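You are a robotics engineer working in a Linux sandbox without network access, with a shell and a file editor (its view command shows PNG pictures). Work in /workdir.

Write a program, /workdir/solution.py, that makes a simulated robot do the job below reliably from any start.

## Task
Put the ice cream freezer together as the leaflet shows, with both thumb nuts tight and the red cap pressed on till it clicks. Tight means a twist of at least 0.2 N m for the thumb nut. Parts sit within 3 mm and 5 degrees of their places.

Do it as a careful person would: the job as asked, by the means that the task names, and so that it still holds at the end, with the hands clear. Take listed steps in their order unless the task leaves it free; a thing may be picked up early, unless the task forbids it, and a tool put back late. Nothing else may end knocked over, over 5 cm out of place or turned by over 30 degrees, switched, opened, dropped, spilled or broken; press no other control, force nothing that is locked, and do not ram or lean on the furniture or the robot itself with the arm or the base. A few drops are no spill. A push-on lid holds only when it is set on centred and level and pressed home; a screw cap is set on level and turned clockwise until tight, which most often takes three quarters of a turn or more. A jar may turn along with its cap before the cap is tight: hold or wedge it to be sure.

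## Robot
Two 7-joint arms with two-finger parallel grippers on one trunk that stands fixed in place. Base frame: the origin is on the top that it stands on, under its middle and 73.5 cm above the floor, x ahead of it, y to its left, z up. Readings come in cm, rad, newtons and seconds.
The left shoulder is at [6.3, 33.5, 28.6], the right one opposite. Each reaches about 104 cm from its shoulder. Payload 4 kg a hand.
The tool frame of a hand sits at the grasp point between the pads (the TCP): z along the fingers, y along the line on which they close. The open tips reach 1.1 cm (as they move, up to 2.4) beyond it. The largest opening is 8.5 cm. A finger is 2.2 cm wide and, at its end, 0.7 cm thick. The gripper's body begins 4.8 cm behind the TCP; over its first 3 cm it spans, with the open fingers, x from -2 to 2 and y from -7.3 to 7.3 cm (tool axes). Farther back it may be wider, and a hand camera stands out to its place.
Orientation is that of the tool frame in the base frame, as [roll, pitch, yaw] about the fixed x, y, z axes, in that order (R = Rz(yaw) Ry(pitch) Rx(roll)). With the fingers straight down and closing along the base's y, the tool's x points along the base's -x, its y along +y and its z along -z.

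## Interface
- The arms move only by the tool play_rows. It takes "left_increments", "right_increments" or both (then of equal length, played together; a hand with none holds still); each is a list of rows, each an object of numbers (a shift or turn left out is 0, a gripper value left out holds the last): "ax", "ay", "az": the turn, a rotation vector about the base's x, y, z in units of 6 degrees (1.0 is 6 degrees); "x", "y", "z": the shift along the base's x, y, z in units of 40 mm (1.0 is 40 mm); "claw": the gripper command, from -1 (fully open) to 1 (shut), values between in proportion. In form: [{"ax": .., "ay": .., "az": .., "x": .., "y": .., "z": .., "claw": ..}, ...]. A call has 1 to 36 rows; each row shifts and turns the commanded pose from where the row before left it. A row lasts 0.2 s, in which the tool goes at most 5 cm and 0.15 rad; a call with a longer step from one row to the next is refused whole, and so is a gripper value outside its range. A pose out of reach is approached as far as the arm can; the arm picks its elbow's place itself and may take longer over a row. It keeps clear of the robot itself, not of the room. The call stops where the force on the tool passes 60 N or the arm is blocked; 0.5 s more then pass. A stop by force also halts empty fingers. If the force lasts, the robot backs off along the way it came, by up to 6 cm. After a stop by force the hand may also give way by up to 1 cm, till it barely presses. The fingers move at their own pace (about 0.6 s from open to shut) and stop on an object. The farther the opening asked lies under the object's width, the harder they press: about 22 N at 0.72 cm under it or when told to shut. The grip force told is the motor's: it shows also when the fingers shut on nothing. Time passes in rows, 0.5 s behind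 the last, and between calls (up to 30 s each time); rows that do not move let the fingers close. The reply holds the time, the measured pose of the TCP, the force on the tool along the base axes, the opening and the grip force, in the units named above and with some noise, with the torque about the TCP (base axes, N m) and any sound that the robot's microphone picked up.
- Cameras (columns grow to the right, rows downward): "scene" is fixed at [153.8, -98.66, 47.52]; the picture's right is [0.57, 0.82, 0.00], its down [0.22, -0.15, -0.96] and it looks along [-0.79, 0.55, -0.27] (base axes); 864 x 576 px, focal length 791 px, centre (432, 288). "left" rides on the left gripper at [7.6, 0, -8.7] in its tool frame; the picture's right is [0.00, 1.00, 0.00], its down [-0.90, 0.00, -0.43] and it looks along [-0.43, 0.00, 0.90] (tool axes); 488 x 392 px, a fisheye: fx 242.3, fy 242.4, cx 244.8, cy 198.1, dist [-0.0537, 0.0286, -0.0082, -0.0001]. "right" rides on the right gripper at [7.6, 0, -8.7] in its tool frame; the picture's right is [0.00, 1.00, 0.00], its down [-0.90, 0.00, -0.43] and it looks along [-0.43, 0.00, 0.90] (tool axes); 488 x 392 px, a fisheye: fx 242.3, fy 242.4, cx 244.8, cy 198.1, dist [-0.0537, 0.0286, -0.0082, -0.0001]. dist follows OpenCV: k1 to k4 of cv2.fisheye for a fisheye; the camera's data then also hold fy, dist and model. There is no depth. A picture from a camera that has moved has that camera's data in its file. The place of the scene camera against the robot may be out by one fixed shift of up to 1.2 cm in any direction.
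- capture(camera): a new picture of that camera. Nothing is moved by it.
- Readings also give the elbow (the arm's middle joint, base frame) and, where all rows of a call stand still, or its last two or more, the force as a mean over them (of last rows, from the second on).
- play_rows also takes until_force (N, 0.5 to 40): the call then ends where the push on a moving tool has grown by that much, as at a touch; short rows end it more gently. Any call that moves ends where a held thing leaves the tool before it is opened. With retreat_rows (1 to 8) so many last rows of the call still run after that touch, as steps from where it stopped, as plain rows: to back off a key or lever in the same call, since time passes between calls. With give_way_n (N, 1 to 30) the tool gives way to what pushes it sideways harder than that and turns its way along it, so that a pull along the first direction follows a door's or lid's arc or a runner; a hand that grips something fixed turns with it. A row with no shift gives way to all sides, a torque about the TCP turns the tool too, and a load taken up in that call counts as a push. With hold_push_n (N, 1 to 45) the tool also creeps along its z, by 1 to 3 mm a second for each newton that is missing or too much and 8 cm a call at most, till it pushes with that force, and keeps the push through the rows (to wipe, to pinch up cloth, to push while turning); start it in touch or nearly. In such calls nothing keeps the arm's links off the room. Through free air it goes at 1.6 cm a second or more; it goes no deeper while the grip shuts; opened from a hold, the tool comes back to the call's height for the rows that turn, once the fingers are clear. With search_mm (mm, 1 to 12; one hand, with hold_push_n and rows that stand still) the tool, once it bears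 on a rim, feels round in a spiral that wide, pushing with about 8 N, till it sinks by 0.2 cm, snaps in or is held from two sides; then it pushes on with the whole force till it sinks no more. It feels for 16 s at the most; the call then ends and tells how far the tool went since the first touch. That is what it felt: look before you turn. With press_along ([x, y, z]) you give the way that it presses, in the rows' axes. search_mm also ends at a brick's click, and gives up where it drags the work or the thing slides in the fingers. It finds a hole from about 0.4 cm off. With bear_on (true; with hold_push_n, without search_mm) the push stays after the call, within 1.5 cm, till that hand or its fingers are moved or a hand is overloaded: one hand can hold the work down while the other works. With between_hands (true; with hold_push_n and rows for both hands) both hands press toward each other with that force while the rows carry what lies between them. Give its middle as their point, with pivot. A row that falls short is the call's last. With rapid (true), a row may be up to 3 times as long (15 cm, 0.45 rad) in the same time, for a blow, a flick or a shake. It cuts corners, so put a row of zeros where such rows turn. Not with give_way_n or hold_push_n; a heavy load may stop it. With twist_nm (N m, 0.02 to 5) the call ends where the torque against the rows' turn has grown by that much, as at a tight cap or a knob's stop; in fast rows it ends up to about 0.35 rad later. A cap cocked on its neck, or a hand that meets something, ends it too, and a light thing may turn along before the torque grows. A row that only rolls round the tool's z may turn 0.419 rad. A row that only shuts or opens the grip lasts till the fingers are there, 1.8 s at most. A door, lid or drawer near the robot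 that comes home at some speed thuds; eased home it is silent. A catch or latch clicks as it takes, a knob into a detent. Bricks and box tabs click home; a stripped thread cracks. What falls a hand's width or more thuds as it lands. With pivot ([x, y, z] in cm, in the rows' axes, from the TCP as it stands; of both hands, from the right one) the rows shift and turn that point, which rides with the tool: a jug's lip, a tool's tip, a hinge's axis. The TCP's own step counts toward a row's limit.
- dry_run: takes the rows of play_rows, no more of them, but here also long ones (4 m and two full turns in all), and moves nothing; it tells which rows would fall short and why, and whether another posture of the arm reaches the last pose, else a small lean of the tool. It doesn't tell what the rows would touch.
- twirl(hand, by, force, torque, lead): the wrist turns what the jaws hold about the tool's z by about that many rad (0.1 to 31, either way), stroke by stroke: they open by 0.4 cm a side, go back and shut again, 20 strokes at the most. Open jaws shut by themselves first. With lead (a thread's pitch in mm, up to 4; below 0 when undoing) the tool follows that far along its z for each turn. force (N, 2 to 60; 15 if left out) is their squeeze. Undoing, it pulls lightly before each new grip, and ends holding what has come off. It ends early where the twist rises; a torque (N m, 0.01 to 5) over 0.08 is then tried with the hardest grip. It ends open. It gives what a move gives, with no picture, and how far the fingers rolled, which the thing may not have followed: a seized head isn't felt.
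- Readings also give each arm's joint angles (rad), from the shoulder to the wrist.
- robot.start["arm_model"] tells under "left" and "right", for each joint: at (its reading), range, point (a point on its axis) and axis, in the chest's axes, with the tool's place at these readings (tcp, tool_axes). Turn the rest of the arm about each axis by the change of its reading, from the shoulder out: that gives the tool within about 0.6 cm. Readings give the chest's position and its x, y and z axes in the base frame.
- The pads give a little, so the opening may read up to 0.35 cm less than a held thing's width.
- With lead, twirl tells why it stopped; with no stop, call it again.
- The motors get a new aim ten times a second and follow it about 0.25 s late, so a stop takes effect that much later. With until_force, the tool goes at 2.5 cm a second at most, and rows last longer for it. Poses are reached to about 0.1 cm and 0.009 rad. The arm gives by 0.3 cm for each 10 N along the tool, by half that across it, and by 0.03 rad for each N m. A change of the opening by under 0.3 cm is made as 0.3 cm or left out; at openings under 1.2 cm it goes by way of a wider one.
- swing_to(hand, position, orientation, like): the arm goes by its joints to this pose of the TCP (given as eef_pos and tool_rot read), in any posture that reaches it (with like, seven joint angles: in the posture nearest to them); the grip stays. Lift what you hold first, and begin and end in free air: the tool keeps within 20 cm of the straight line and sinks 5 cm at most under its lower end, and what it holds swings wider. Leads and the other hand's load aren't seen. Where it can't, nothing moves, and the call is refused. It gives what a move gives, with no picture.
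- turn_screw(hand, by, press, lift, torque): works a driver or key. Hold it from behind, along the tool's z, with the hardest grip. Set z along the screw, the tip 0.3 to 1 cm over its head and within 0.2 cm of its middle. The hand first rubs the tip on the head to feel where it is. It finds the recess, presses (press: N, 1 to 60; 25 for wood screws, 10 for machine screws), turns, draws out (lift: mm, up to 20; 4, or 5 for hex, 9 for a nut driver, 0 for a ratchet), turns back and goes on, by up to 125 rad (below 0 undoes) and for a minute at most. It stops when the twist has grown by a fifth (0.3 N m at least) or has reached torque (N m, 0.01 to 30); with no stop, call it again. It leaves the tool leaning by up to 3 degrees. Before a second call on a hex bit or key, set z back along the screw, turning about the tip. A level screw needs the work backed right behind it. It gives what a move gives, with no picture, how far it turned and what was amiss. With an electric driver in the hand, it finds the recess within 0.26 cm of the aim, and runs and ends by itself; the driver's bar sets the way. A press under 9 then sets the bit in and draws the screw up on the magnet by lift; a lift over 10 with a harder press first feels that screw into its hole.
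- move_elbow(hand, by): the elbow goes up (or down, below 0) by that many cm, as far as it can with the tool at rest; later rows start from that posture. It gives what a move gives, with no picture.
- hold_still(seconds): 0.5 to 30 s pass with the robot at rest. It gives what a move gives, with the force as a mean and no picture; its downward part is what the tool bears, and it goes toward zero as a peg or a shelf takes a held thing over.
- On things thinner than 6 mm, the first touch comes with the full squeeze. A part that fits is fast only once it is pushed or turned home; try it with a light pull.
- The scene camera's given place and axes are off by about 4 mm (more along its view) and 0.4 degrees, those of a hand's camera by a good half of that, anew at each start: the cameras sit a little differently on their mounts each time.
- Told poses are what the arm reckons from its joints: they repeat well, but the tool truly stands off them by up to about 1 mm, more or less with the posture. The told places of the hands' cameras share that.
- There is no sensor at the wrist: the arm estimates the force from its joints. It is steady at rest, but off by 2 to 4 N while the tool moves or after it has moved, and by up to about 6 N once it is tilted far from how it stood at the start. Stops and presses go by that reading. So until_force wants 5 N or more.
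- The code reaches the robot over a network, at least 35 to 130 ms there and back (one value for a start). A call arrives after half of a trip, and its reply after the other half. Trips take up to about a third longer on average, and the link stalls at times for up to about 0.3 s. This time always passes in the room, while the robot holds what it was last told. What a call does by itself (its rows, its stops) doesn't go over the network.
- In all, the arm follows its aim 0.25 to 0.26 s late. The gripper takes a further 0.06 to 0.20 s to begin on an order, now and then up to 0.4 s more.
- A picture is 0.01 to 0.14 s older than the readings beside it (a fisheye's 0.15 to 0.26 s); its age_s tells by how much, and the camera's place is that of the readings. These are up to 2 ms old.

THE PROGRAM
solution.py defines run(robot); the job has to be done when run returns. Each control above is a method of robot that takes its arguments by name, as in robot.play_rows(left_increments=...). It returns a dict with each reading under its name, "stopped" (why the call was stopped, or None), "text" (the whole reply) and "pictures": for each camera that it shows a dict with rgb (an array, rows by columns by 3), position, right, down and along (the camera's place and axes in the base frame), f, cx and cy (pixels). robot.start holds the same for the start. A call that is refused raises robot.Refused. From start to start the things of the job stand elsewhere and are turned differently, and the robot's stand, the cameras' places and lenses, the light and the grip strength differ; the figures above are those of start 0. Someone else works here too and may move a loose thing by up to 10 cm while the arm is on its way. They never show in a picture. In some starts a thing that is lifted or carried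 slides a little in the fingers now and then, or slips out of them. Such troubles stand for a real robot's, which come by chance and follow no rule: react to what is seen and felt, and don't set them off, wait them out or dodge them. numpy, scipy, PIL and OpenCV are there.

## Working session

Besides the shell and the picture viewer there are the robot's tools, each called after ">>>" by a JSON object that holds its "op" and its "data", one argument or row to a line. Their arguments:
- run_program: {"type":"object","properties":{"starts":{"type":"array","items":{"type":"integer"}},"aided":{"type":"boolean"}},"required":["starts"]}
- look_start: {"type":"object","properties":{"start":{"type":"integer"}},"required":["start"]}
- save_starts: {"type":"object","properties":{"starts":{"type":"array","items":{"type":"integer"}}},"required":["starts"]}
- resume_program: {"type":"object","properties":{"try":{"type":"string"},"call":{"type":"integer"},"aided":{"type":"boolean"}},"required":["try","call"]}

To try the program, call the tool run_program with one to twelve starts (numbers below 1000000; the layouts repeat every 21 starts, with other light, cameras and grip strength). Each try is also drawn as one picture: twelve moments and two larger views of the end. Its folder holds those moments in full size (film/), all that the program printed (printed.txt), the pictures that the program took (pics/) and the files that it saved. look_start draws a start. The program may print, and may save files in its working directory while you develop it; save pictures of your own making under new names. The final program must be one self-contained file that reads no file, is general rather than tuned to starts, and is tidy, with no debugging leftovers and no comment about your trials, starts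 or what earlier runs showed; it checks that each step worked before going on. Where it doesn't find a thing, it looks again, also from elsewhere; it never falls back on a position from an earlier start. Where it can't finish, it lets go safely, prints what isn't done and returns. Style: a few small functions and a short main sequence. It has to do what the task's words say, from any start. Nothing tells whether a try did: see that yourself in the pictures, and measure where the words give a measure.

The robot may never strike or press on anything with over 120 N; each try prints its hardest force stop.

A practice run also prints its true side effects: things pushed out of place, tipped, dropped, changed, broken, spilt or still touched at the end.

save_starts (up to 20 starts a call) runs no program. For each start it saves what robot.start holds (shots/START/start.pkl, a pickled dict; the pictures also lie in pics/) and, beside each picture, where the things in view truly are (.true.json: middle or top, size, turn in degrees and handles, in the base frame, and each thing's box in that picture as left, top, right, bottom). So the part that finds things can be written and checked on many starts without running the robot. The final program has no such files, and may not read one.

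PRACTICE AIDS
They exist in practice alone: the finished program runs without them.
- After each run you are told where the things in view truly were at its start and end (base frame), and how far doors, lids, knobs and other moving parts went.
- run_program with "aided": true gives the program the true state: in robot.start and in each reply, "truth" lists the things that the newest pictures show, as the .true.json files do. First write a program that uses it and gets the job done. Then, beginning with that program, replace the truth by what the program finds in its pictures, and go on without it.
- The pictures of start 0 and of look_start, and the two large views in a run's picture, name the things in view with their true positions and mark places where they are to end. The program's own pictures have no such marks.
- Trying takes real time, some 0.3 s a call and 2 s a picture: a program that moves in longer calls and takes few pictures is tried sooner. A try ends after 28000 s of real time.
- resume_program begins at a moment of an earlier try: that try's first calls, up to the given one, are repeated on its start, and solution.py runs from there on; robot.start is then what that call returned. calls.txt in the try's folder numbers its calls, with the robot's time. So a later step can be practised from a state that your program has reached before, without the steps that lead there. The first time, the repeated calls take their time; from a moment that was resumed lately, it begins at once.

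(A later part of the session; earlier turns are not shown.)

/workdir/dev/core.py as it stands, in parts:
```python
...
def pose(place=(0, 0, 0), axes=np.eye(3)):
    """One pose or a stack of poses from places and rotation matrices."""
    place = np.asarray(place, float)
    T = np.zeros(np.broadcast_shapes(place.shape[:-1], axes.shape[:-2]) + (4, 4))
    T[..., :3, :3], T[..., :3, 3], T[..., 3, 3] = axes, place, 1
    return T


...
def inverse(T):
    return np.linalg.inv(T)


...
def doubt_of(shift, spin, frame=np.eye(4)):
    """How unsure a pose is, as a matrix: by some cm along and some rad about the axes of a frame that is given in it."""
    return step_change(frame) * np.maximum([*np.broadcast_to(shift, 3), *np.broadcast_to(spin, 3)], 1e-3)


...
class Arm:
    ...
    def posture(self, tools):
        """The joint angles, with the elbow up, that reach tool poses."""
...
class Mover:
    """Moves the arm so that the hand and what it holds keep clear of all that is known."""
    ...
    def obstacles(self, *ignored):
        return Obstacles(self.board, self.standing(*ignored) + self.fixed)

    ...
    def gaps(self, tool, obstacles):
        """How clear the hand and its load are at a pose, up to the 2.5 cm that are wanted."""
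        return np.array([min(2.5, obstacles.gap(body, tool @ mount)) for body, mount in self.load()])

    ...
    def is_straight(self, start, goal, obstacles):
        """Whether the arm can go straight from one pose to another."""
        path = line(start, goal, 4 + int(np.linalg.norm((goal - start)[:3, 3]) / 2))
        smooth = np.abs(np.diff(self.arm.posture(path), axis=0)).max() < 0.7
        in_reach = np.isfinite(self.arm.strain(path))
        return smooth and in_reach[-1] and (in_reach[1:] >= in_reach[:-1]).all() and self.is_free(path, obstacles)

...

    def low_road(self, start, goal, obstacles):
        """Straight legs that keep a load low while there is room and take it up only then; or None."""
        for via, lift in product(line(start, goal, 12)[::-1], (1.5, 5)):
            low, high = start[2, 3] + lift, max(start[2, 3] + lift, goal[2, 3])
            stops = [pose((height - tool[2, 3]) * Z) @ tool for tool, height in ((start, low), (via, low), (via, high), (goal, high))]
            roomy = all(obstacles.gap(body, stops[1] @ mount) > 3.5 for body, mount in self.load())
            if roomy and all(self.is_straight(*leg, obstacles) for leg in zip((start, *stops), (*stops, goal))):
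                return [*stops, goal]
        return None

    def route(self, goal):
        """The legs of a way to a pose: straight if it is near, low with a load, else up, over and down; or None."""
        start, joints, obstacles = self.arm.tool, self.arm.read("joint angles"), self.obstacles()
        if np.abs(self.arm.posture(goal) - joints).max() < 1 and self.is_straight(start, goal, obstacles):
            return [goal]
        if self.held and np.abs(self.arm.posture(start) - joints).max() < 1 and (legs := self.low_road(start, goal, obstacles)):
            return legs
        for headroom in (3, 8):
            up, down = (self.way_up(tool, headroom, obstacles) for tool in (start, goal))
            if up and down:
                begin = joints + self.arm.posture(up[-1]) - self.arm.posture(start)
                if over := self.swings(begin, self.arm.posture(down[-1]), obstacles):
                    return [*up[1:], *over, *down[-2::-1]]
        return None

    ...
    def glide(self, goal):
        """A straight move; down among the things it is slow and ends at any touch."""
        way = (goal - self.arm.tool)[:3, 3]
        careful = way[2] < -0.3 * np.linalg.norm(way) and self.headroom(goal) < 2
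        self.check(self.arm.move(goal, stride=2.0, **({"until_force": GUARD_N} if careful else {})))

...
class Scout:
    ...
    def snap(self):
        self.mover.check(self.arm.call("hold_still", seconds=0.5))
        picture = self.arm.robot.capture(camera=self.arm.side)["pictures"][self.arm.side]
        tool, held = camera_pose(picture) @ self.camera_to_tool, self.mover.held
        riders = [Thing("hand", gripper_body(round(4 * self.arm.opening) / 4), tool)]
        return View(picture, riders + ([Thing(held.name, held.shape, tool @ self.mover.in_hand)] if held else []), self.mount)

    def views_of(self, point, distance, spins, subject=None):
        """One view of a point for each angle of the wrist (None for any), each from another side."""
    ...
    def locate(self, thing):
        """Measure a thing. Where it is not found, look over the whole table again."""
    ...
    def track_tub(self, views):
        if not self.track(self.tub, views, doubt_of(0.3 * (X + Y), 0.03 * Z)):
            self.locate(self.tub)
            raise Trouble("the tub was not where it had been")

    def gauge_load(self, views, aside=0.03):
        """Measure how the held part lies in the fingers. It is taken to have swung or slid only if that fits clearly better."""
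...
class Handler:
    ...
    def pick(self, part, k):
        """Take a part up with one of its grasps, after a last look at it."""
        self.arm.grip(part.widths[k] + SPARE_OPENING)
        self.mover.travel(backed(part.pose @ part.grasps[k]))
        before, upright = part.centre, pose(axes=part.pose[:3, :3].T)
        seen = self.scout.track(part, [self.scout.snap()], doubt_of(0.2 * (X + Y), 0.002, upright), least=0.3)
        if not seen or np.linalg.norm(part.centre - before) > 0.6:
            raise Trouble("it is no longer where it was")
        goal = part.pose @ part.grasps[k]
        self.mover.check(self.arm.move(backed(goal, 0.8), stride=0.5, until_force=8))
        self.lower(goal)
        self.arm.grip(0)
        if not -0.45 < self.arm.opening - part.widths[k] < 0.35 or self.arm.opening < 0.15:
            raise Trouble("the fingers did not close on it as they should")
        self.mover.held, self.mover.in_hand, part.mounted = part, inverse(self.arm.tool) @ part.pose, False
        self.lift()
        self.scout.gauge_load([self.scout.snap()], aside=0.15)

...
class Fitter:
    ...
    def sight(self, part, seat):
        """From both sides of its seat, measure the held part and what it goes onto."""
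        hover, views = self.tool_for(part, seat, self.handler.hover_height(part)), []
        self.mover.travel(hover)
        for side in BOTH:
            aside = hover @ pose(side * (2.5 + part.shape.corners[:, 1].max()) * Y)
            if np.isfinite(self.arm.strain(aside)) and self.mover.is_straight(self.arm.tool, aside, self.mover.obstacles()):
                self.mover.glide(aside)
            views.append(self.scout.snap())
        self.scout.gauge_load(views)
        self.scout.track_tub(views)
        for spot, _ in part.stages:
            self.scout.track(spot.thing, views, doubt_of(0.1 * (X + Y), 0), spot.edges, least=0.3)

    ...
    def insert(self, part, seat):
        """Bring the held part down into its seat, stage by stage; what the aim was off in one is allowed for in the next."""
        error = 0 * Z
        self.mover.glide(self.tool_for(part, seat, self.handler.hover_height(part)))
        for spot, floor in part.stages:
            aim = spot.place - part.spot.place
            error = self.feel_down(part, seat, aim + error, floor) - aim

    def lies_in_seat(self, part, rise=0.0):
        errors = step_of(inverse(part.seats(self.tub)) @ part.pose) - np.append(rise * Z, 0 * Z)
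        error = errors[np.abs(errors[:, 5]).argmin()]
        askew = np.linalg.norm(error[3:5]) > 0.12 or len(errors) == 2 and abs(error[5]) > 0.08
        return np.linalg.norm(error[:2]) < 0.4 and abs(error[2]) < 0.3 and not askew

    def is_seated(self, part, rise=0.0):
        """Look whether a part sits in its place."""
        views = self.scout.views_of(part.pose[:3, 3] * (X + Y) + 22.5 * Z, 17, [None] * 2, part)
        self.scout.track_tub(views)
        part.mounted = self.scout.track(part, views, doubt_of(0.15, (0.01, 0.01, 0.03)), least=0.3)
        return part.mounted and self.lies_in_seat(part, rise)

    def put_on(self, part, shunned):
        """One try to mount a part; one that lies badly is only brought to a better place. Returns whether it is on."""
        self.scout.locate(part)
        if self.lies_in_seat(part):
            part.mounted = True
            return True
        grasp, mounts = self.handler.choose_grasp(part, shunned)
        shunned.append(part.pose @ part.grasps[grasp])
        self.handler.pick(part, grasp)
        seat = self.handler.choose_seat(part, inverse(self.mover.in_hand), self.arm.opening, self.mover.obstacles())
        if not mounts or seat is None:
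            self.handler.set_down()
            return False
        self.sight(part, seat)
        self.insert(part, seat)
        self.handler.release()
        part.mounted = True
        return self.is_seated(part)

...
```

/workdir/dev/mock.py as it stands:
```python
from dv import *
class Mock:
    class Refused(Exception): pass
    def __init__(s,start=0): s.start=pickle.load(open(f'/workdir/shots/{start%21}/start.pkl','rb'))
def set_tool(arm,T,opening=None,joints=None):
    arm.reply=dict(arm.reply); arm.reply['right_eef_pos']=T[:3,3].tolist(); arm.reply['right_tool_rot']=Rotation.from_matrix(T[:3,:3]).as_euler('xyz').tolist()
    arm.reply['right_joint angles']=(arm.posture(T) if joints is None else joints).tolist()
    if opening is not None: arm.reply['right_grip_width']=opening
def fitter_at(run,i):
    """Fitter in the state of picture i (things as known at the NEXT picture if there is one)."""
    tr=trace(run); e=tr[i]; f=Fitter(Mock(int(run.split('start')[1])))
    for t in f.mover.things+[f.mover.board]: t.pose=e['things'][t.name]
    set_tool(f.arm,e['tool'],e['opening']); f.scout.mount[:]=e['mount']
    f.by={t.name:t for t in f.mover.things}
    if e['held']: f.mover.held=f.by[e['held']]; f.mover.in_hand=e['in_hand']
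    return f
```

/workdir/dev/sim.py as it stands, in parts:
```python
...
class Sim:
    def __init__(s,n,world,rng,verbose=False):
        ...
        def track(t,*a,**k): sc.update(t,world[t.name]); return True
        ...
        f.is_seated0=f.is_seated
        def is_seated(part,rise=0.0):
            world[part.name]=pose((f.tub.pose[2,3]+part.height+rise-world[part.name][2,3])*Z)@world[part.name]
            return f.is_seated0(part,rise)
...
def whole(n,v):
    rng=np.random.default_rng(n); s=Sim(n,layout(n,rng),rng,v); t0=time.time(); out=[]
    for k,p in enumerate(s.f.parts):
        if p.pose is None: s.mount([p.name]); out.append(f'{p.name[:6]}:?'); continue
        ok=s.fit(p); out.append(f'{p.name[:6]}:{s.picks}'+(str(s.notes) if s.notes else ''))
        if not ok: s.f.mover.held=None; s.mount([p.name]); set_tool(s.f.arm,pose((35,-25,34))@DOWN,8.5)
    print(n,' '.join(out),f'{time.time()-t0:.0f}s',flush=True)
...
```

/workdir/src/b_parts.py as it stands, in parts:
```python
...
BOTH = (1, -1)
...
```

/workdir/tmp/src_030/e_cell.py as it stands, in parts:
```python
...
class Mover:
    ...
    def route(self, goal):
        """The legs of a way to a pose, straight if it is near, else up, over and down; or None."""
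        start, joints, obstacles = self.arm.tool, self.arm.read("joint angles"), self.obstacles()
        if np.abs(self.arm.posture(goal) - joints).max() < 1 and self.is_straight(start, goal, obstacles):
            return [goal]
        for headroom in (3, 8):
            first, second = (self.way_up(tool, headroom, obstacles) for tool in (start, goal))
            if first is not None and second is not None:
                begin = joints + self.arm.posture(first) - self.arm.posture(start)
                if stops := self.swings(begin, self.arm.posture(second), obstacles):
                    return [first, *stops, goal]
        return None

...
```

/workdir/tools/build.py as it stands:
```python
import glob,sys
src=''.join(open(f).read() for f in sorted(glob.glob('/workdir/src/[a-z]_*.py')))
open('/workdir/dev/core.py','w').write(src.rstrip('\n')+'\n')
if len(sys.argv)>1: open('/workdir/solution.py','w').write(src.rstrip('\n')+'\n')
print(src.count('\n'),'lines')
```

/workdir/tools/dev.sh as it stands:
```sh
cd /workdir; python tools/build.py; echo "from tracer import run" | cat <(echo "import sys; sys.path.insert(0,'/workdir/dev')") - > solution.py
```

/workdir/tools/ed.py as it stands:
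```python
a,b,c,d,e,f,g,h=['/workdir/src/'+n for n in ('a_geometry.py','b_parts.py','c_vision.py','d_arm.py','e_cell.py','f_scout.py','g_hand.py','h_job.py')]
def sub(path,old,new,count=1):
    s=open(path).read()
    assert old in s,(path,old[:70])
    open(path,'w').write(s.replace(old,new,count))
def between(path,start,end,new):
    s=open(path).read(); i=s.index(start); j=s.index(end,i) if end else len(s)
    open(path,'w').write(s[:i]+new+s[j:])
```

```bash
cd /workdir && cat > tmp/e1.py <<'E'
import sys; sys.path.insert(0,'/workdir/tools')
from ed import *
between(h,'''        for side in BOTH:
            aside = hover''','''        self.scout.gauge_load(views)''','''        obstacles, far = self.mover.obstacles(), 2.5 + part.shape.corners[:, 1].max()
        for side in BOTH:
            asides = hover @ pose(np.outer((far, 0.6 * far), side * Y))
            self.mover.glide(next((aside for aside in asides if self.mover.is_straight(hover, aside, obstacles)), hover))
            views.append(self.scout.snap())
''')
sub(h,'''        part.mounted = True
        return self.is_seated(part)

    def persist''','''        part.mounted, part.pose[2, 3] = True, self.tub.pose[2, 3] + part.height
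        return self.is_seated(part)

    def persist''')
between(h,'    def is_seated(','    def put_on(','''    def is_seated(self, part, rise=0.0):
        """Look whether a part sits in its place, and if it seems not to, again from elsewhere."""
        for _ in range(2):
            views = self.scout.views_of(part.pose[:3, 3] * (X + Y) + 22.5 * Z, 17, [None] * 2, part)
            self.scout.track_tub(views)
            if self.scout.track(part, views, doubt_of(0.15, (0.01, 0.01, 0.03)), least=0.3) and self.lies_in_seat(part, rise):
                return True
        return False

''')
sub(h,'''        self.scout.locate(part)
        if self.lies_in_seat(part):
            part.mounted = True
            return True
''','''        self.scout.locate(part)
        part.mounted = self.lies_in_seat(part)
        if part.mounted:
            return True
''')
sub(g,"self.mover.held, self.mover.in_hand, part.mounted = part, inverse(self.arm.tool) @ part.pose, False","self.mover.held, self.mover.in_hand = part, inverse(self.arm.tool) @ part.pose")
E
python tmp/e1.py && python tools/build.py && cd dev && cat > ../tools/p3.py <<'E'
import sys; sys.path.insert(0,'/workdir/dev')
from sim import *
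orig=Mover.route
def route(self,goal):
    legs=orig(self,goal)
    if self.held and legs and any(l.ndim==1 for l in legs):
        st=self.arm.tool; ob=self.obstacles(); why=[]
        print('   high road',self.held.name,st[:3,3].round(0),'->',goal[:3,3].round(0),'q',self.arm.posture(st).round(1),self.arm.posture(goal).round(1),'gaps',self.gaps(st,ob).round(1))
    return legs
Mover.route=route
for n in range(21): whole(n,False)
E
OMP_NUM_THREADS=1 python ../tools/p3.py | cut -c1-200
```

```text
1417 lines
   high road can [ 35. -13.  16.] -> [ 54. -20.  32.] q [ 0.6  0.3  0.   2.  -0.   0.8  0.9] [ 0.3  0.5  0.   1.2 -0.   1.5  0.5] gaps [1.4 2.5]
   high road dasher [ 19. -14.  19.] -> [ 51. -17.  34.] q [ 1.   0.   0.   2.3 -0.   0.8  0. ] [ 0.3  0.4  0.   1.2 -0.   1.5  0.2] gaps [2.5 2.5]
   high road lid [ 20. -30.   8.] -> [ 26. -14.   9.] q [ 0.2  0.5  0.   2.3 -0.   0.8 -0. ] [ 0.7  0.6  0.   1.9 -0.   1.1 -0. ] gaps [2.5 2.5]
   high road bridge [ 75. -22.   7.] -> [ 51. -17.  25.] q [ 0.2  1.2  0.   0.6 -0.   1.4 -0.5] [ 0.3  0.4  0.   1.5 -0.   1.2 -0.3] gaps [2.5 2.5]
   high road crank [ 67. -10.   7.] -> [ 25. -19.  10.] q [ 0.6  1.1  0.   0.8  0.4  1.3 -2.2] [ 0.   0.9  0.   1.9 -0.5  1.3 -0.2] gaps [1.9 2.5]
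   high road red cap [ 33. -29.   7.] -> [ 51. -17.  25.] q [ 0.2  0.4  0.   2.4 -0.   0.4 -0.1] [ 0.3  0.4  0.   1.5 -0.   1.2 -0.1] gaps [2.5 2.5]
0 can:1 dasher:1 lid:2 bridge:1 first :1 second:1 crank:3 red ca:1 5s
   high road can [ 34. -10.  16.] -> [ 52. -19.  32.] q [ 0.7  0.3  0.   2.  -0.   0.8  1. ] [ 0.3  0.4  0.   1.3 -0.   1.4  0.7] gaps [2.5 2.5]
   high road dasher [ -7. -16.   6.] -> [ 26. -15.  19.] q [2.7 0.7 0.  2.1 0.4 1.  0.4] [ 0.1  0.5  0.   2.  -0.6  1.4  2.7] gaps [2.5 2.5]
   high road dasher [ 26. -15.  19.] -> [ 48. -16.  34.] q [ 0.7  0.1  0.   2.2 -0.   0.8  0.5] [ 0.4  0.3  0.   1.3 -0.   1.5 -0.4] gaps [2.5 2.5]
   high road lid [ 20. -31.   8.] -> [ 26. -14.   9.] q [ 0.1  0.5  0.   2.3 -0.   0.8 -0. ] [ 0.7  0.6  0.   1.9 -0.1  1.1 -0.1] gaps [2.5 2.5]
   high road first thumb nut [ 44. -33.   7.] -> [ 58. -16.  25.] q [-0.   0.5 -0.   2.1  0.   0.6 -0. ] [ 0.3  0.6  0.   1.2  0.   1.3 -0. ] gaps [1.9 2.5]
   high road second thumb nut [ 51. -35.   7.] -> [ 38. -17.  25.] q [-0.   0.6 -0.   1.8 -0.   0.7 -0.1] [ 0.5  0.2  0.   1.8 -0.   1.1  0.1] gaps [2.5 2.5]
   high road red cap [ 57. -29.   7.] -> [ 48. -16.  25.] q [ 0.1  0.7  0.   1.6 -0.   0.8  0. ] [ 0.4  0.4  0.   1.5 -0.   1.2 -0.1] gaps [0.5 2.5]
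1 can:1 dasher:2 lid:2 bridge:1 first :1 second:1 crank:1 red ca:1 5s
   high road can [ 34. -18.  16.] -> [ 52. -19.  32.] q [0.5 0.2 0.  2.1 0.  0.8 0.6] [0.3 0.4 0.  1.3 0.  1.4 0.2] gaps [1.4 2.5]
   high road dasher [ -3. -15.   6.] -> [ 25. -14.  18.] q [ 2.7  0.7  0.   2.3  0.6  0.8 -0. ] [ 0.2  0.6  0.   1.9 -0.5  1.4  2.8] gaps [2.5 2.5]
   high road dasher [ 25. -14.  19.] -> [ 50. -16.  34.] q [ 0.8  0.1  0.   2.2 -0.   0.8  0.6] [ 0.4  0.4  0.   1.2 -0.   1.5 -0.6] gaps [2.5 2.5]
   high road bridge [ 74. -23.   8.] -> [ 27. -14.   9.] q [ 0.1  1.1  0.   0.7  0.   1.3 -0.7] [ 0.7  0.4  0.   2.3  0.   0.5 -0.7] gaps [1.6 2.2]
   high road first thumb nut [ 87. -28.   6.] -> [ 30. -10.   8.] q [ 0.1  1.2  0.   0.7  0.1  0.8 -0.2] [ 1.2  0.8  0.   1.8  0.6  1.2 -2.8] gaps [1.8 1.8]
   high road first thumb nut [ 30. -11.   7.] -> [ 60. -16.  25.] q [ 0.7  0.5  0.   2.2  0.   0.5 -0. ] [ 0.3  0.7  0.   1.1  0.   1.4 -0. ] gaps [2.3 2.5]
   high road crank [ 73. -11.   7.] -> [ 50. -16.  25.] q [ 0.3  1.2  0.   0.6 -0.   1.4  1.4] [ 0.4  0.4  0.   1.5 -0.   1.2 -0.4] gaps [2.5 2.5]
   high road red cap [ 35. -30.   7.] -> [ 50. -16.  25.] q [ 0.1  0.4  0.   2.3 -0.   0.4  0.1] [ 0.4  0.4  0.   1.5 -0.   1.2 -0.1] gaps [2.5 2.5]
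2 can:1 dasher:2 lid:1 bridge:2 first :2 second:1 crank:1 red ca:1 4s
   high road dasher [ -3. -22.   6.] -> [ 30. -13.  19.] q [2.6 0.7 0.  2.2 0.2 0.9 0.2] [ 0.1  0.7  0.   1.8 -0.6  1.6  2.8] gaps [2.5 1.4]
   high road bridge [ 75. -18.   7.] -> [ 49. -24.  25.] q [ 0.2  1.2  0.   0.5 -0.   1.4  0.4] [0.2 0.3 0.  1.6 0.  1.2 1.2] gaps [2.5 2.5]
   high road second thumb nut [ 64. -12.   7.] -> [ 47. -34.  25.] q [ 0.3  0.9  0.   1.1 -0.   1.1  0. ] [-0.   0.3 -0.   1.7 -0.   1.2 -0.1] gaps [2.5 2.5]
   high road red cap [ 33. -27.   7.] -> [ 49. -24.  25.] q [ 0.2  0.4  0.   2.4 -0.   0.4 -0.7] [ 0.2  0.3  0.   1.6  0.   1.2 -0.1] gaps [1.1 2.5]
3 can:1 dasher:2 lid:2 bridge:1 first :1 second:2 crank:1 red ca:1 4s
   high road can [ 50. -33.  16.] -> [ 53. -19.  32.] q [-0.   0.5 -0.   1.8 -0.   0.9  0. ] [ 0.3  0.4  0.   1.2 -0.   1.5 -0.3] gaps [2.5 2.1]
   high road dasher [ 28. -17.  19.] -> [ 53. -15.  34.] q [ 0.6  0.1  0.   2.2 -0.   0.8 -0.5] [ 0.4  0.5  0.   1.1 -0.   1.5  0.7] gaps [2.5 2.5]
   high road lid [ 21. -34.   8.] -> [ 28. -12.   9.] q [-0.2  0.5 -0.   2.4 -0.1  0.7  0.3] [ 0.7  0.7  0.   1.8 -0.1  1.2 -0.1] gaps [2.5 2. ]
   high road bridge [ 76. -22.   7.] -> [ 52. -15.  25.] q [ 0.2  1.   0.   1.1  0.1  0.8 -0.2] [ 0.4  0.3  0.   1.7  0.1  0.9 -0.5] gaps [2.5 2.5]
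   high road first thumb nut [ 74. -37.   6.] -> [29. -9.  8.] q [-0.1  1.1 -0.   0.7 -0.2  1.3  0.1] [ 1.3  0.8  0.   1.9  0.7  1.1 -2.8] gaps [2.5 1.8]
   high road first thumb nut [ 30. -10.   7.] -> [ 63. -14.  25.] q [ 0.8  0.5  0.   2.2 -0.   0.5  0.1] [ 0.3  0.7  0.   0.9 -0.   1.5 -0. ] gaps [2.5 2.5]
   high road crank [ 87. -34.   7.] -> [ 24. -11.  10.] q [-0.3  1.3 -0.   0.6 -0.9  1.1 -1.5] [1.3 0.9 0.  1.7 0.4 1.5 1.8] gaps [2.4 2.3]
   high road red cap [ 38. -25.   7.] -> [ 53. -15.  25.] q [ 0.2  0.5  0.   2.2  0.   0.5 -0.1] [ 0.4  0.5  0.   1.4  0.   1.3 -0.1] gaps [1.1 2.5]
4 can:1 dasher:1 lid:2 bridge:1 first :2 second:1 crank:2 red ca:1 5s
   high road can [ 43. -22.  16.] -> [ 63. -16.  32.] q [ 0.3  0.4  0.   1.9 -0.   0.8  0.8] [ 0.3  0.7  0.   0.7 -0.   1.7 -0.5] gaps [2.5 2.5]
   high road dasher [27. -8. 19.] -> [ 64. -12.  34.] q [ 0.9  0.2  0.   2.1 -0.   0.9 -0.6] [ 0.4  0.9  0.   0.4 -0.   1.9  0.5] gaps [2.5 2.5]
   high road bridge [ 73. -25.   7.] -> [ 64. -12.  25.] q [ 0.1  1.1  0.   0.8 -0.   1.3 -0.1] [ 0.4  0.8  0.   0.8 -0.   1.5 -0.3] gaps [1.6 2.5]
   high road first thumb nut [ 61. -39.   6.] -> [ 37. -13.   8.] q [-0.1  0.8 -0.   2.3  0.  -0.7 -0.4] [ 0.2  0.9  0.   1.7 -0.5  1.3 -0.4] gaps [2.1 1.8]
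   high road first thumb nut [ 36. -12.   7.] -> [ 73. -11.  25.] q [ 0.4  0.6  0.   2.  -0.3  0.7  2.4] [ 0.3  0.9  0.   0.7 -0.1  1.3  0.3] gaps [2.5 2.5]
   high road crank [ 81. -39.  10.] -> [ 42. -14.  11.] q [-0.1  1.1 -0.   0.8 -0.   1.   0.1] [ 0.3  0.5  0.   1.9 -0.4  0.8  2. ] gaps [2.5 2.5]
5 can:1 dasher:1 lid:2 bridge:1 first :2['twirl tilt 4'] second:1 crank:2 red ca:1 5s
   high road can [ 35. -22.  16.] -> [ 52. -20.  32.] q [ 0.4  0.2  0.   2.2 -0.   0.8  0.6] [ 0.3  0.4  0.   1.3 -0.   1.4  0.2] gaps [2.5 2.5]
   high road dasher [30. -6. 19.] -> [ 50. -17.  34.] q [ 0.8  0.3  0.   2.  -0.   0.9 -0.2] [ 0.4  0.4  0.   1.2 -0.   1.5  0.4] gaps [2.5 2.5]
   high road lid [ 11. -15.   8.] -> [ 51. -17.  27.] q [ 1.4  0.4  0.   2.4  0.1  0.6 -0.4] [ 0.2  0.5  0.   1.4 -0.3  1.4 -1.2] gaps [2.5 2.5]
   high road bridge [ 76. -25.   7.] -> [ 50. -17.  25.] q [ 0.1  1.2  0.   0.6 -0.   1.4 -0.4] [ 0.4  0.4  0.   1.5 -0.   1.2 -0.4] gaps [2.5 2. ]
   high road crank [ 91. -39.   6.] -> [ 25. -11.   9.] q [-0.2  1.2 -0.   0.7 -0.4  0.6  0.6] [ 0.6  0.5  0.   2.2 -0.4  0.8  2.6] gaps [2.5 1.5]
   high road red cap [ 46. -31.   7.] -> [ 50. -17.  25.] q [ 0.1  0.6  0.   2.  -0.   0.6  0.2] [ 0.4  0.4  0.   1.5 -0.   1.2 -0.1] gaps [0.5 2.5]
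6 can:1 dasher:1 lid:1 bridge:1 first :1 second:1 crank:3 red ca:1 4s
   high road bridge [ 83. -24.   7.] -> [ 50. -19.  25.] q [ 0.2  1.3  0.   0.5  0.2  1.2 -0.7] [ 0.5  0.5  0.   1.4  0.2  1.3 -2.1] gaps [2.3 2.1]
   high road second thumb nut [ 46. -36.   7.] -> [ 50. -10.  25.] q [-0.1  0.6 -0.   2.  -0.   0.6  0.2] [ 0.5  0.5  0.   1.4 -0.   1.3  0.1] gaps [0.3 2.5]
7 can:1 dasher:1 lid:1 bridge:1 first :1 second:1 crank:1 red ca:1 3s
   high road can [ 37. -20.  16.] -> [ 54. -21.  32.] q [0.4 0.3 0.  2.1 0.  0.8 0.7] [ 0.2  0.5  0.   1.2 -0.   1.5  0.3] gaps [1.4 2.5]
   high road dasher [ 19. -17.  19.] -> [ 52. -17.  34.] q [ 0.9 -0.1  0.   2.4 -0.   0.8 -0.5] [ 0.3  0.4  0.   1.2 -0.   1.5  0.5] gaps [2.5 2.5]
   high road lid [ 18. -35.   8.] -> [ 27. -15.   9.] q [-0.1  0.6 -0.   2.3  0.   0.8  0.2] [ 0.6  0.8  0.   1.7 -0.1  1.4 -0. ] gaps [2.5 1.9]
   high road bridge [ 87. -26.   8.] -> [ 27. -16.   9.] q [ 0.1  1.1  0.   0.9  0.1  0.6 -0.2] [ 0.3  0.6  0.   2.2 -0.5  0.9  2.7] gaps [2.5 2.5]
   high road second thumb nut [ 74. -20.   7.] -> [ 42. -17.  25.] q [ 0.2  1.2  0.   0.7 -0.   1.3 -0.1] [ 0.4  0.3  0.   1.7 -0.   1.1  0.1] gaps [2.5 2.5]
   high road red cap [ 43. -28.   7.] -> [ 52. -17.  25.] q [ 0.1  0.5  0.   2.1 -0.   0.5 -1.6] [ 0.3  0.5  0.   1.4 -0.   1.3 -0.8] gaps [0.4 2.5]
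8 can:1 dasher:1 lid:2 bridge:2 first :1 second:1 crank:1 red ca:1 4s
   high road can [ 36. -23.  16.] -> [ 53. -21.  32.] q [0.3 0.2 0.  2.1 0.  0.8 0.7] [ 0.3  0.4  0.   1.3 -0.   1.5  0.3] gaps [2.5 2.5]
   high road dasher [ 30. -10.  19.] -> [ 51. -17.  34.] q [ 0.8  0.2  0.   2.   0.   0.9 -0.5] [0.3 0.4 0.  1.2 0.  1.5 0.4] gaps [2.5 2.5]
   high road bridge [ 76. -20.   7.] -> [ 51. -17.  25.] q [ 0.2  1.   0.   1.   0.1  0.9 -0.5] [ 0.4  0.3  0.   1.7  0.1  0.9 -0.5] gaps [2.5 2.5]
   high road crank [ 80. -30.   7.] -> [ 51. -17.  25.] q [-0.   1.1 -0.   0.7 -0.2  1.1  0.9] [ 0.4  0.3  0.   1.7  0.1  0.9 -0.5] gaps [2.5 2.5]
   high road red cap [ 40. -29.   7.] -> [ 51. -17.  25.] q [ 0.1  0.5  0.   2.2 -0.   0.5 -0.1] [ 0.3  0.4  0.   1.5 -0.   1.2 -0.1] gaps [1.1 2.5]
9 can:1 dasher:1 lid:1 bridge:1 first :1 second:1 crank:1 red ca:1 4s
   high road can [ 40. -32.  16.] -> [ 57. -21.  32.] q [0.  0.3 0.  2.1 0.  0.8 1.1] [ 0.2  0.5  0.   1.1 -0.   1.5  0.3] gaps [2.5 2.5]
   high road dasher [ 24. -15.  19.] -> [ 55. -17.  34.] q [ 0.8  0.1  0.   2.3 -0.   0.8 -0.3] [0.3 0.5 0.  1.1 0.  1.6 0.5] gaps [2.5 2.5]
   high road bridge [ 84. -16.   7.] -> [ 55. -17.  25.] q [ 0.2  1.3  0.   0.3 -0.1  1.2  0.2] [ 0.4  0.4  0.   1.6  0.1  0.9 -0.4] gaps [2.5 2.5]
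   high road second thumb nut [ 76. -36.   7.] -> [ 45. -18.  25.] q [-0.   1.2 -0.   0.6  0.   1.4  0.1] [ 0.4  0.3  0.   1.7  0.   1.2 -0.1] gaps [2.5 2.5]
   high road crank [ 87. -34.  10.] -> [ 31. -14.  11.] q [-0.   1.1 -0.   0.9  0.   0.6 -0. ] [ 0.3  0.6  0.   2.  -0.4  1.   2.6] gaps [2.5 2.5]
   high road red cap [ 53. -29.   7.] -> [ 55. -18.  25.] q [-0.1  0.7 -0.   1.7 -0.4  0.8 -1.1] [ 0.1  0.5  0.   1.4 -0.3  1.2 -1.6] gaps [1.8 2.5]
10 can:1 dasher:1 lid:2 bridge:1 first :1 second:1 crank:2 red ca:1 5s
   high road can [ 36. -20.  16.] -> [ 53. -19.  32.] q [0.4 0.2 0.  2.1 0.  0.8 1.1] [ 0.3  0.4  0.   1.2 -0.   1.5  0.5] gaps [1.2 2.5]
   high road dasher [ 15. -10.  19.] -> [ 51. -17.  34.] q [ 1.2  0.   0.   2.3 -0.   0.8  0.8] [ 0.4  0.4  0.   1.2 -0.   1.5 -0.6] gaps [2.5 2.5]
   high road bridge [ 87. -30.   7.] -> [ 28. -21.   9.] q [ 0.1  1.2  0.   0.8  0.1  0.8 -0.3] [ 0.1  0.5  0.   2.2 -0.4  0.8  2.7] gaps [2.3 2.5]
   high road bridge [ 28. -20.   7.] -> [ 51. -17.  25.] q [ 0.3  0.5  0.   2.3 -0.4  0.5 -0.5] [ 0.3  0.6  0.   1.2 -0.1  1.6 -0.3] gaps [2.5 2.5]
   high road first thumb nut [ 75. -18.   7.] -> [ 60. -17.  25.] q [ 0.2  1.2  0.   0.6 -0.   1.4  0.1] [ 0.3  0.7  0.   1.1 -0.   1.4 -0. ] gaps [2.5 2.5]
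   high road second thumb nut [ 80. -17.   7.] -> [ 41. -17.  25.] q [ 0.2  1.1  0.   0.8  0.   1.  -0. ] [ 0.3  0.1  0.   1.9 -0.3  1.   1.2] gaps [2.5 2.5]
   high road red cap [ 35. -10.   7.] -> [ 51. -17.  25.] q [ 0.7  0.5  0.   2.1 -0.   0.5 -0.4] [ 0.4  0.4  0.   1.5 -0.   1.2 -0.1] gaps [0.8 2.5]
11 can:1 dasher:1 lid:1 bridge:2 first :1 second:1 crank:1 red ca:1 4s
   high road first thumb nut [ 51. -36.   7.] -> [47. -5. 25.] q [-0.1  0.6 -0.   1.8 -0.   0.7  0. ] [ 0.6  0.5  0.   1.4 -0.   1.3 -0. ] gaps [2.5 2.5]
   high road second thumb nut [ 43. -34.   7.] -> [ 48. -24.  25.] q [-0.   0.5 -0.   2.1 -0.   0.5 -0.1] [ 0.2  0.3  0.   1.6 -0.   1.2  0.1] gaps [2.5 2.5]
12 can:1 dasher:1 lid:2 bridge:1 first :1 second:1 crank:1 red ca:1 3s
   high road can [ 40. -27.  16.] -> [ 56. -27.  32.] q [ 0.2  0.3  0.   2.1 -0.   0.8  0.8] [ 0.1  0.5  0.   1.2 -0.   1.5  0.4] gaps [2.1 2.5]
   high road dasher [30. -8. 19.] -> [ 54. -24.  34.] q [0.8 0.3 0.  2.  0.  0.9 0.7] [ 0.2  0.4  0.   1.2  0.   1.5 -0.8] gaps [2.5 2.5]
   high road bridge [ 75. -15.   7.] -> [ 54. -24.  25.] q [ 0.4  1.2  0.   0.5  0.3  1.4 -1.6] [ 0.2  0.3  0.   1.7  0.1  0.9 -0.3] gaps [2.5 2.5]
   high road first thumb nut [ 72. -37.   7.] -> [ 45. -23.  25.] q [-0.1  1.1 -0.   0.9 -0.   1.2  0. ] [ 0.2  0.3  0.   1.7 -0.   1.2 -0. ] gaps [2.5 2.5]
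   high road second thumb nut [ 49. -37.   7.] -> [ 64. -24.  25.] q [-0.1  0.6 -0.   1.9 -0.   0.7 -1.1] [ 0.1  0.7  0.   1.  -0.   1.4 -0.5] gaps [0.7 2.5]
   high road crank [ 85. -30.  10.] -> [ 29. -14.  11.] q [-0.1  1.1 -0.   0.9 -0.4  0.7  0.8] [ 1.1  0.5  0.   2.1  0.5  0.9 -2.6] gaps [2.5 2.5]
13 can:1 dasher:1 lid:1 bridge:1 first :1 second:1 crank:2 red ca:1 3s
   high road can [ 42. -21.  16.] -> [ 58. -19.  32.] q [0.3 0.4 0.  1.9 0.  0.8 0.7] [ 0.3  0.6  0.   1.   0.   1.5 -0. ] gaps [2.5 2.5]
   high road bridge [ 83. -17.   7.] -> [ 32. -13.   9.] q [ 0.1  1.1  0.   0.9 -0.5  0.8  1. ] [ 0.3  0.5  0.   2.1 -0.5  0.8  2.5] gaps [2.3 2.5]
   high road red cap [ 45. -27.   7.] -> [ 57. -15.  25.] q [ 0.2  0.6  0.   2.  -0.   0.6  0. ] [ 0.3  0.6  0.   1.2 -0.   1.3 -0.1] gaps [1.1 2.5]
14 can:1 dasher:1 lid:1 bridge:2 first :1 second:1 crank:1 red ca:1 3s
   high road can [ 39. -20.  16.] -> [ 56. -20.  32.] q [ 0.4  0.3  0.   2.  -0.   0.8  0.4] [ 0.3  0.5  0.   1.1 -0.   1.5  0. ] gaps [2.5 2.5]
   high road dasher [ 19. -14.  19.] -> [ 55. -16.  34.] q [ 1.  -0.   0.   2.3  0.   0.8  0.6] [ 0.3  0.5  0.   1.1 -0.   1.6 -0.6] gaps [2.5 2.5]
   high road bridge [ 77. -17.   7.] -> [ 54. -16.  25.] q [ 0.1  1.1  0.   0.7 -0.2  1.2  1.1] [ 0.4  0.4  0.   1.6  0.1  0.9 -0.4] gaps [2.5 2.5]
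   high road first thumb nut [ 60. -34.   7.] -> [ 65. -16.  25.] q [-0.   0.8 -0.   1.5 -0.   0.9 -0.1] [ 0.3  0.8  0.   0.9 -0.   1.5 -0. ] gaps [2.5 2.5]
   high road second thumb nut [ 72. -34.   7.] -> [ 45. -16.  25.] q [-0.   1.1 -0.   0.9 -0.   1.2 -0. ] [ 0.4  0.3  0.   1.6 -0.   1.2 -0.1] gaps [2.5 2.5]
   high road crank [ 92. -26.   9.] -> [ 31. -18.  11.] q [ 0.1  1.2  0.   0.5  0.1  0.8 -0.3] [ 0.2  0.5  0.   2.1 -0.4  1.   2.7] gaps [2.5 1.9]
   high road red cap [ 52. -28.   7.] -> [ 55. -17.  25.] q [-0.1  0.7 -0.   1.8 -0.4  0.7 -1.4] [ 0.2  0.5  0.   1.4 -0.3  1.2 -1.6] gaps [2.1 2.5]
15 can:1 dasher:1 lid:1 bridge:1 first :1 second:1 crank:2 red ca:1 5s
   high road can [ 42. -21.  16.] -> [ 58. -20.  32.] q [ 0.3  0.3  0.   2.  -0.   0.8  0.7] [ 0.2  0.6  0.   1.  -0.   1.5 -0. ] gaps [2.5 1.7]
   high road dasher [ 25. -14.  19.] -> [ 57. -16.  34.] q [ 0.8  0.1  0.   2.2 -0.   0.8  0.1] [ 0.3  0.6  0.   1.  -0.   1.6  0.2] gaps [2.5 2.5]
   high road bridge [ 86. -26.   8.] -> [ 31. -21.   9.] q [ 0.2  1.1  0.   0.9  0.4  0.7 -0.7] [ 0.9  0.6  0.   2.2  0.5  0.9 -2.7] gaps [2.5 2.5]
   high road second thumb nut [ 58. -32.   7.] -> [ 47. -16.  25.] q [0.  0.8 0.  1.5 0.  0.8 0. ] [0.4 0.4 0.  1.6 0.  1.2 0.1] gaps [1.4 2.5]
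   high road crank [ 82. -39.   7.] -> [ 34. -24.   8.] q [-0.3  1.3 -0.   0.6 -0.5  1.2  1.4] [ 0.   0.6  0.   2.  -0.3  1.   2.8] gaps [2.4 2.5]
   high road red cap [ 39. -12.   7.] -> [ 57. -16.  25.] q [ 0.6  0.6  0.   2.   0.   0.6 -0.1] [ 0.3  0.6  0.   1.2  0.   1.3 -0.1] gaps [1.3 2.5]
16 can:1 dasher:1 lid:1 bridge:2 first :1 second:1 crank:2 red ca:1 4s
   high road can [ 37. -23.  16.] -> [ 54. -21.  32.] q [ 0.3  0.2  0.   2.1 -0.   0.8  0.6] [ 0.2  0.5  0.   1.2 -0.   1.5  0.2] gaps [2.5 2.5]
   high road dasher [ 21. -14.  19.] -> [ 52. -17.  34.] q [0.9 0.  0.  2.3 0.  0.8 0.3] [ 0.3  0.4  0.   1.2 -0.   1.5 -0.4] gaps [2.5 2.5]
   high road bridge [ 77. -20.   7.] -> [ 52. -17.  25.] q [ 0.3  1.1  0.   0.9  0.2  1.  -0.9] [ 0.4  0.3  0.   1.7  0.1  0.9 -0.5] gaps [2.5 2.5]
   high road crank [ 87. -31.   7.] -> [ 29. -19.  10.] q [0.3 1.4 0.  0.3 0.8 1.3 1.5] [-0.1  0.9 -0.   2.  -0.6  1.3 -1.8] gaps [2.5 2.4]
   high road red cap [ 43. -31.   7.] -> [ 52. -17.  25.] q [ 0.1  0.5  0.   2.1 -0.   0.5 -0. ] [ 0.3  0.5  0.   1.4 -0.   1.3 -0.1] gaps [1.8 2.5]
17 can:1 dasher:1 lid:2 bridge:1 first :1 second:1 crank:2 red ca:1 4s
   high road can [ 36. -22.  16.] -> [ 54. -20.  32.] q [ 0.4  0.2  0.   2.1 -0.   0.8  0.7] [ 0.3  0.4  0.   1.2 -0.   1.5  0.3] gaps [2.5 2.5]
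   high road dasher [ 20. -14.  19.] -> [ 52. -16.  34.] q [ 1.   0.   0.   2.3 -0.   0.8 -0.8] [ 0.4  0.4  0.   1.2 -0.   1.5  0.7] gaps [2.5 2.5]
   high road bridge [ 76. -23.   7.] -> [ 52. -16.  25.] q [ 0.1  1.2  0.   0.5 -0.   1.4 -0.1] [ 0.4  0.5  0.   1.4 -0.   1.2 -0.4] gaps [2.5 1.6]
   high road second thumb nut [ 59. -33.   7.] -> [ 42. -16.  25.] q [-0.   0.8 -0.   1.5 -0.   0.9  0.1] [ 0.4  0.3  0.   1.7 -0.   1.1  0.1] gaps [2.5 2.5]
   high road crank [ 87. -31.   7.] -> [ 29. -16.   9.] q [ 0.   1.2  0.   0.6 -0.   1.   0.1] [ 0.3  0.6  0.   2.1 -0.4  0.9  2.7] gaps [2.5 2.5]
   high road crank [ 29. -16.   7.] -> [ 52. -16.  25.] q [ 0.7  0.4  0.   2.3  0.   0.4 -1.1] [ 0.4  0.5  0.   1.4  0.   1.2 -0.4] gaps [1.6 2.5]
   high road red cap [ 43. -29.   7.] -> [ 52. -16.  25.] q [ 0.1  0.5  0.   2.1  0.   0.5 -0.1] [ 0.4  0.5  0.   1.4  0.   1.3 -0.1] gaps [0.7 2.5]
18 can:1 dasher:1 lid:1 bridge:1 first :1 second:1 crank:2 red ca:1 3s
   high road can [ 35. -20.  16.] -> [ 49. -18.  32.] q [0.4 0.2 0.  2.1 0.  0.8 1.1] [0.3 0.3 0.  1.4 0.  1.4 0.7] gaps [0.8 2.4]
   high road dasher [ -5. -15.   6.] -> [ 62. -17.  18.] q [ 2.5  0.8  0.   2.1  0.3  1.  -0.1] [-0.2  0.9 -0.   1.5 -1.1  1.3  2.3] gaps [2.3 2.5]
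   high road lid [ 22. -33.   8.] -> [ 24. -13.   9.] q [-0.   0.5 -0.   2.3 -0.   0.8 -0. ] [0.9 0.6 0.  1.9 0.1 1.1 0.1] gaps [2.5 2.5]
   high road red cap [ 34. -10.   7.] -> [ 45. -15.  25.] q [0.9 0.6 0.  2.  0.4 0.7 0.8] [0.6 0.4 0.  1.6 0.3 1.3 1.1] gaps [0.6 2.5]
19 can:1 dasher:2 lid:2 bridge:1 first :1 second:1 crank:2 red ca:1 5s
   high road can [ 35. -17.  16.] -> [ 53. -20.  32.] q [ 0.5  0.3  0.   2.1 -0.   0.8  0.2] [ 0.3  0.4  0.   1.3 -0.   1.4 -0. ] gaps [2.  2.5]
   high road dasher [  8. -22.   7.] -> [ 26. -14.  19.] q [ 0.8  0.7  0.   2.3 -0.3  0.9  0. ] [ 0.2  0.5  0.   1.9 -0.5  1.4  2.7] gaps [1.8 0.9]
   high road dasher [ 26. -14.  19.] -> [ 52. -16.  34.] q [ 0.8  0.1  0.   2.2 -0.   0.8  0.1] [ 0.4  0.4  0.   1.2 -0.   1.5  0.2] gaps [2.5 2.5]
   high road lid [ 20. -30.   8.] -> [ 27. -13.   9.] q [ 0.1  0.5  0.   2.3 -0.   0.8 -0. ] [ 0.7  0.7  0.   1.9 -0.1  1.1 -0.1] gaps [2.5 2.5]
   high road bridge [ 77. -22.   7.] -> [ 51. -16.  25.] q [ 0.2  1.   0.   1.   0.1  0.9 -0.3] [ 0.4  0.3  0.   1.7  0.1  0.9 -0.5] gaps [2.5 2.5]
   high road crank [ 79. -29.   7.] -> [ 51. -16.  25.] q [ 0.1  1.1  0.   0.9  0.2  1.  -0.7] [ 0.4  0.3  0.   1.7  0.1  0.9 -0.5] gaps [2.5 2.5]
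   high road red cap [ 53. -30.   7.] -> [ 52. -16.  25.] q [ 0.1  0.7  0.   1.7 -0.   0.7 -0.9] [ 0.4  0.5  0.   1.4 -0.   1.3 -0.4] gaps [0.7 2.5]
20 can:1 dasher:2 lid:2 bridge:1 first :1 second:1 crank:1 red ca:1 4s
```

```bash
cd /workdir && cat > tmp/e1.py <<'E'
import sys; sys.path.insert(0,'/workdir/tools')
from ed import *
between(e,'    def low_road(','    def route(','')
sub(e,'''        if self.held and np.abs(self.arm.posture(start) - joints).max() < 1 and (legs := self.low_road(start, goal, obstacles)):
            return legs
''','')
sub(e,"straight if it is near, low with a load, else up","straight if it is near, else up")
E
python tmp/e1.py && bash tools/dev.sh && cd dev && export OMP_NUM_THREADS=1 && (timeout 500 python sim.py whole "range(0,21,2)" > ../tmp/s1.txt 2>&1 &  timeout 500 python sim.py whole "range(1,21,2)" > ../tmp/s2.txt 2>&1; wait); cat ../tmp/s1.txt ../tmp/s2.txt | grep -c . ; grep "\[" ../tmp/s1.txt ../tmp/s2.txt
```

```text
1405 lines
21
../tmp/s2.txt:5 can:1 dasher:1 lid:2 bridge:1 first :2['twirl tilt 4'] second:1 crank:2 red ca:1 3s
```

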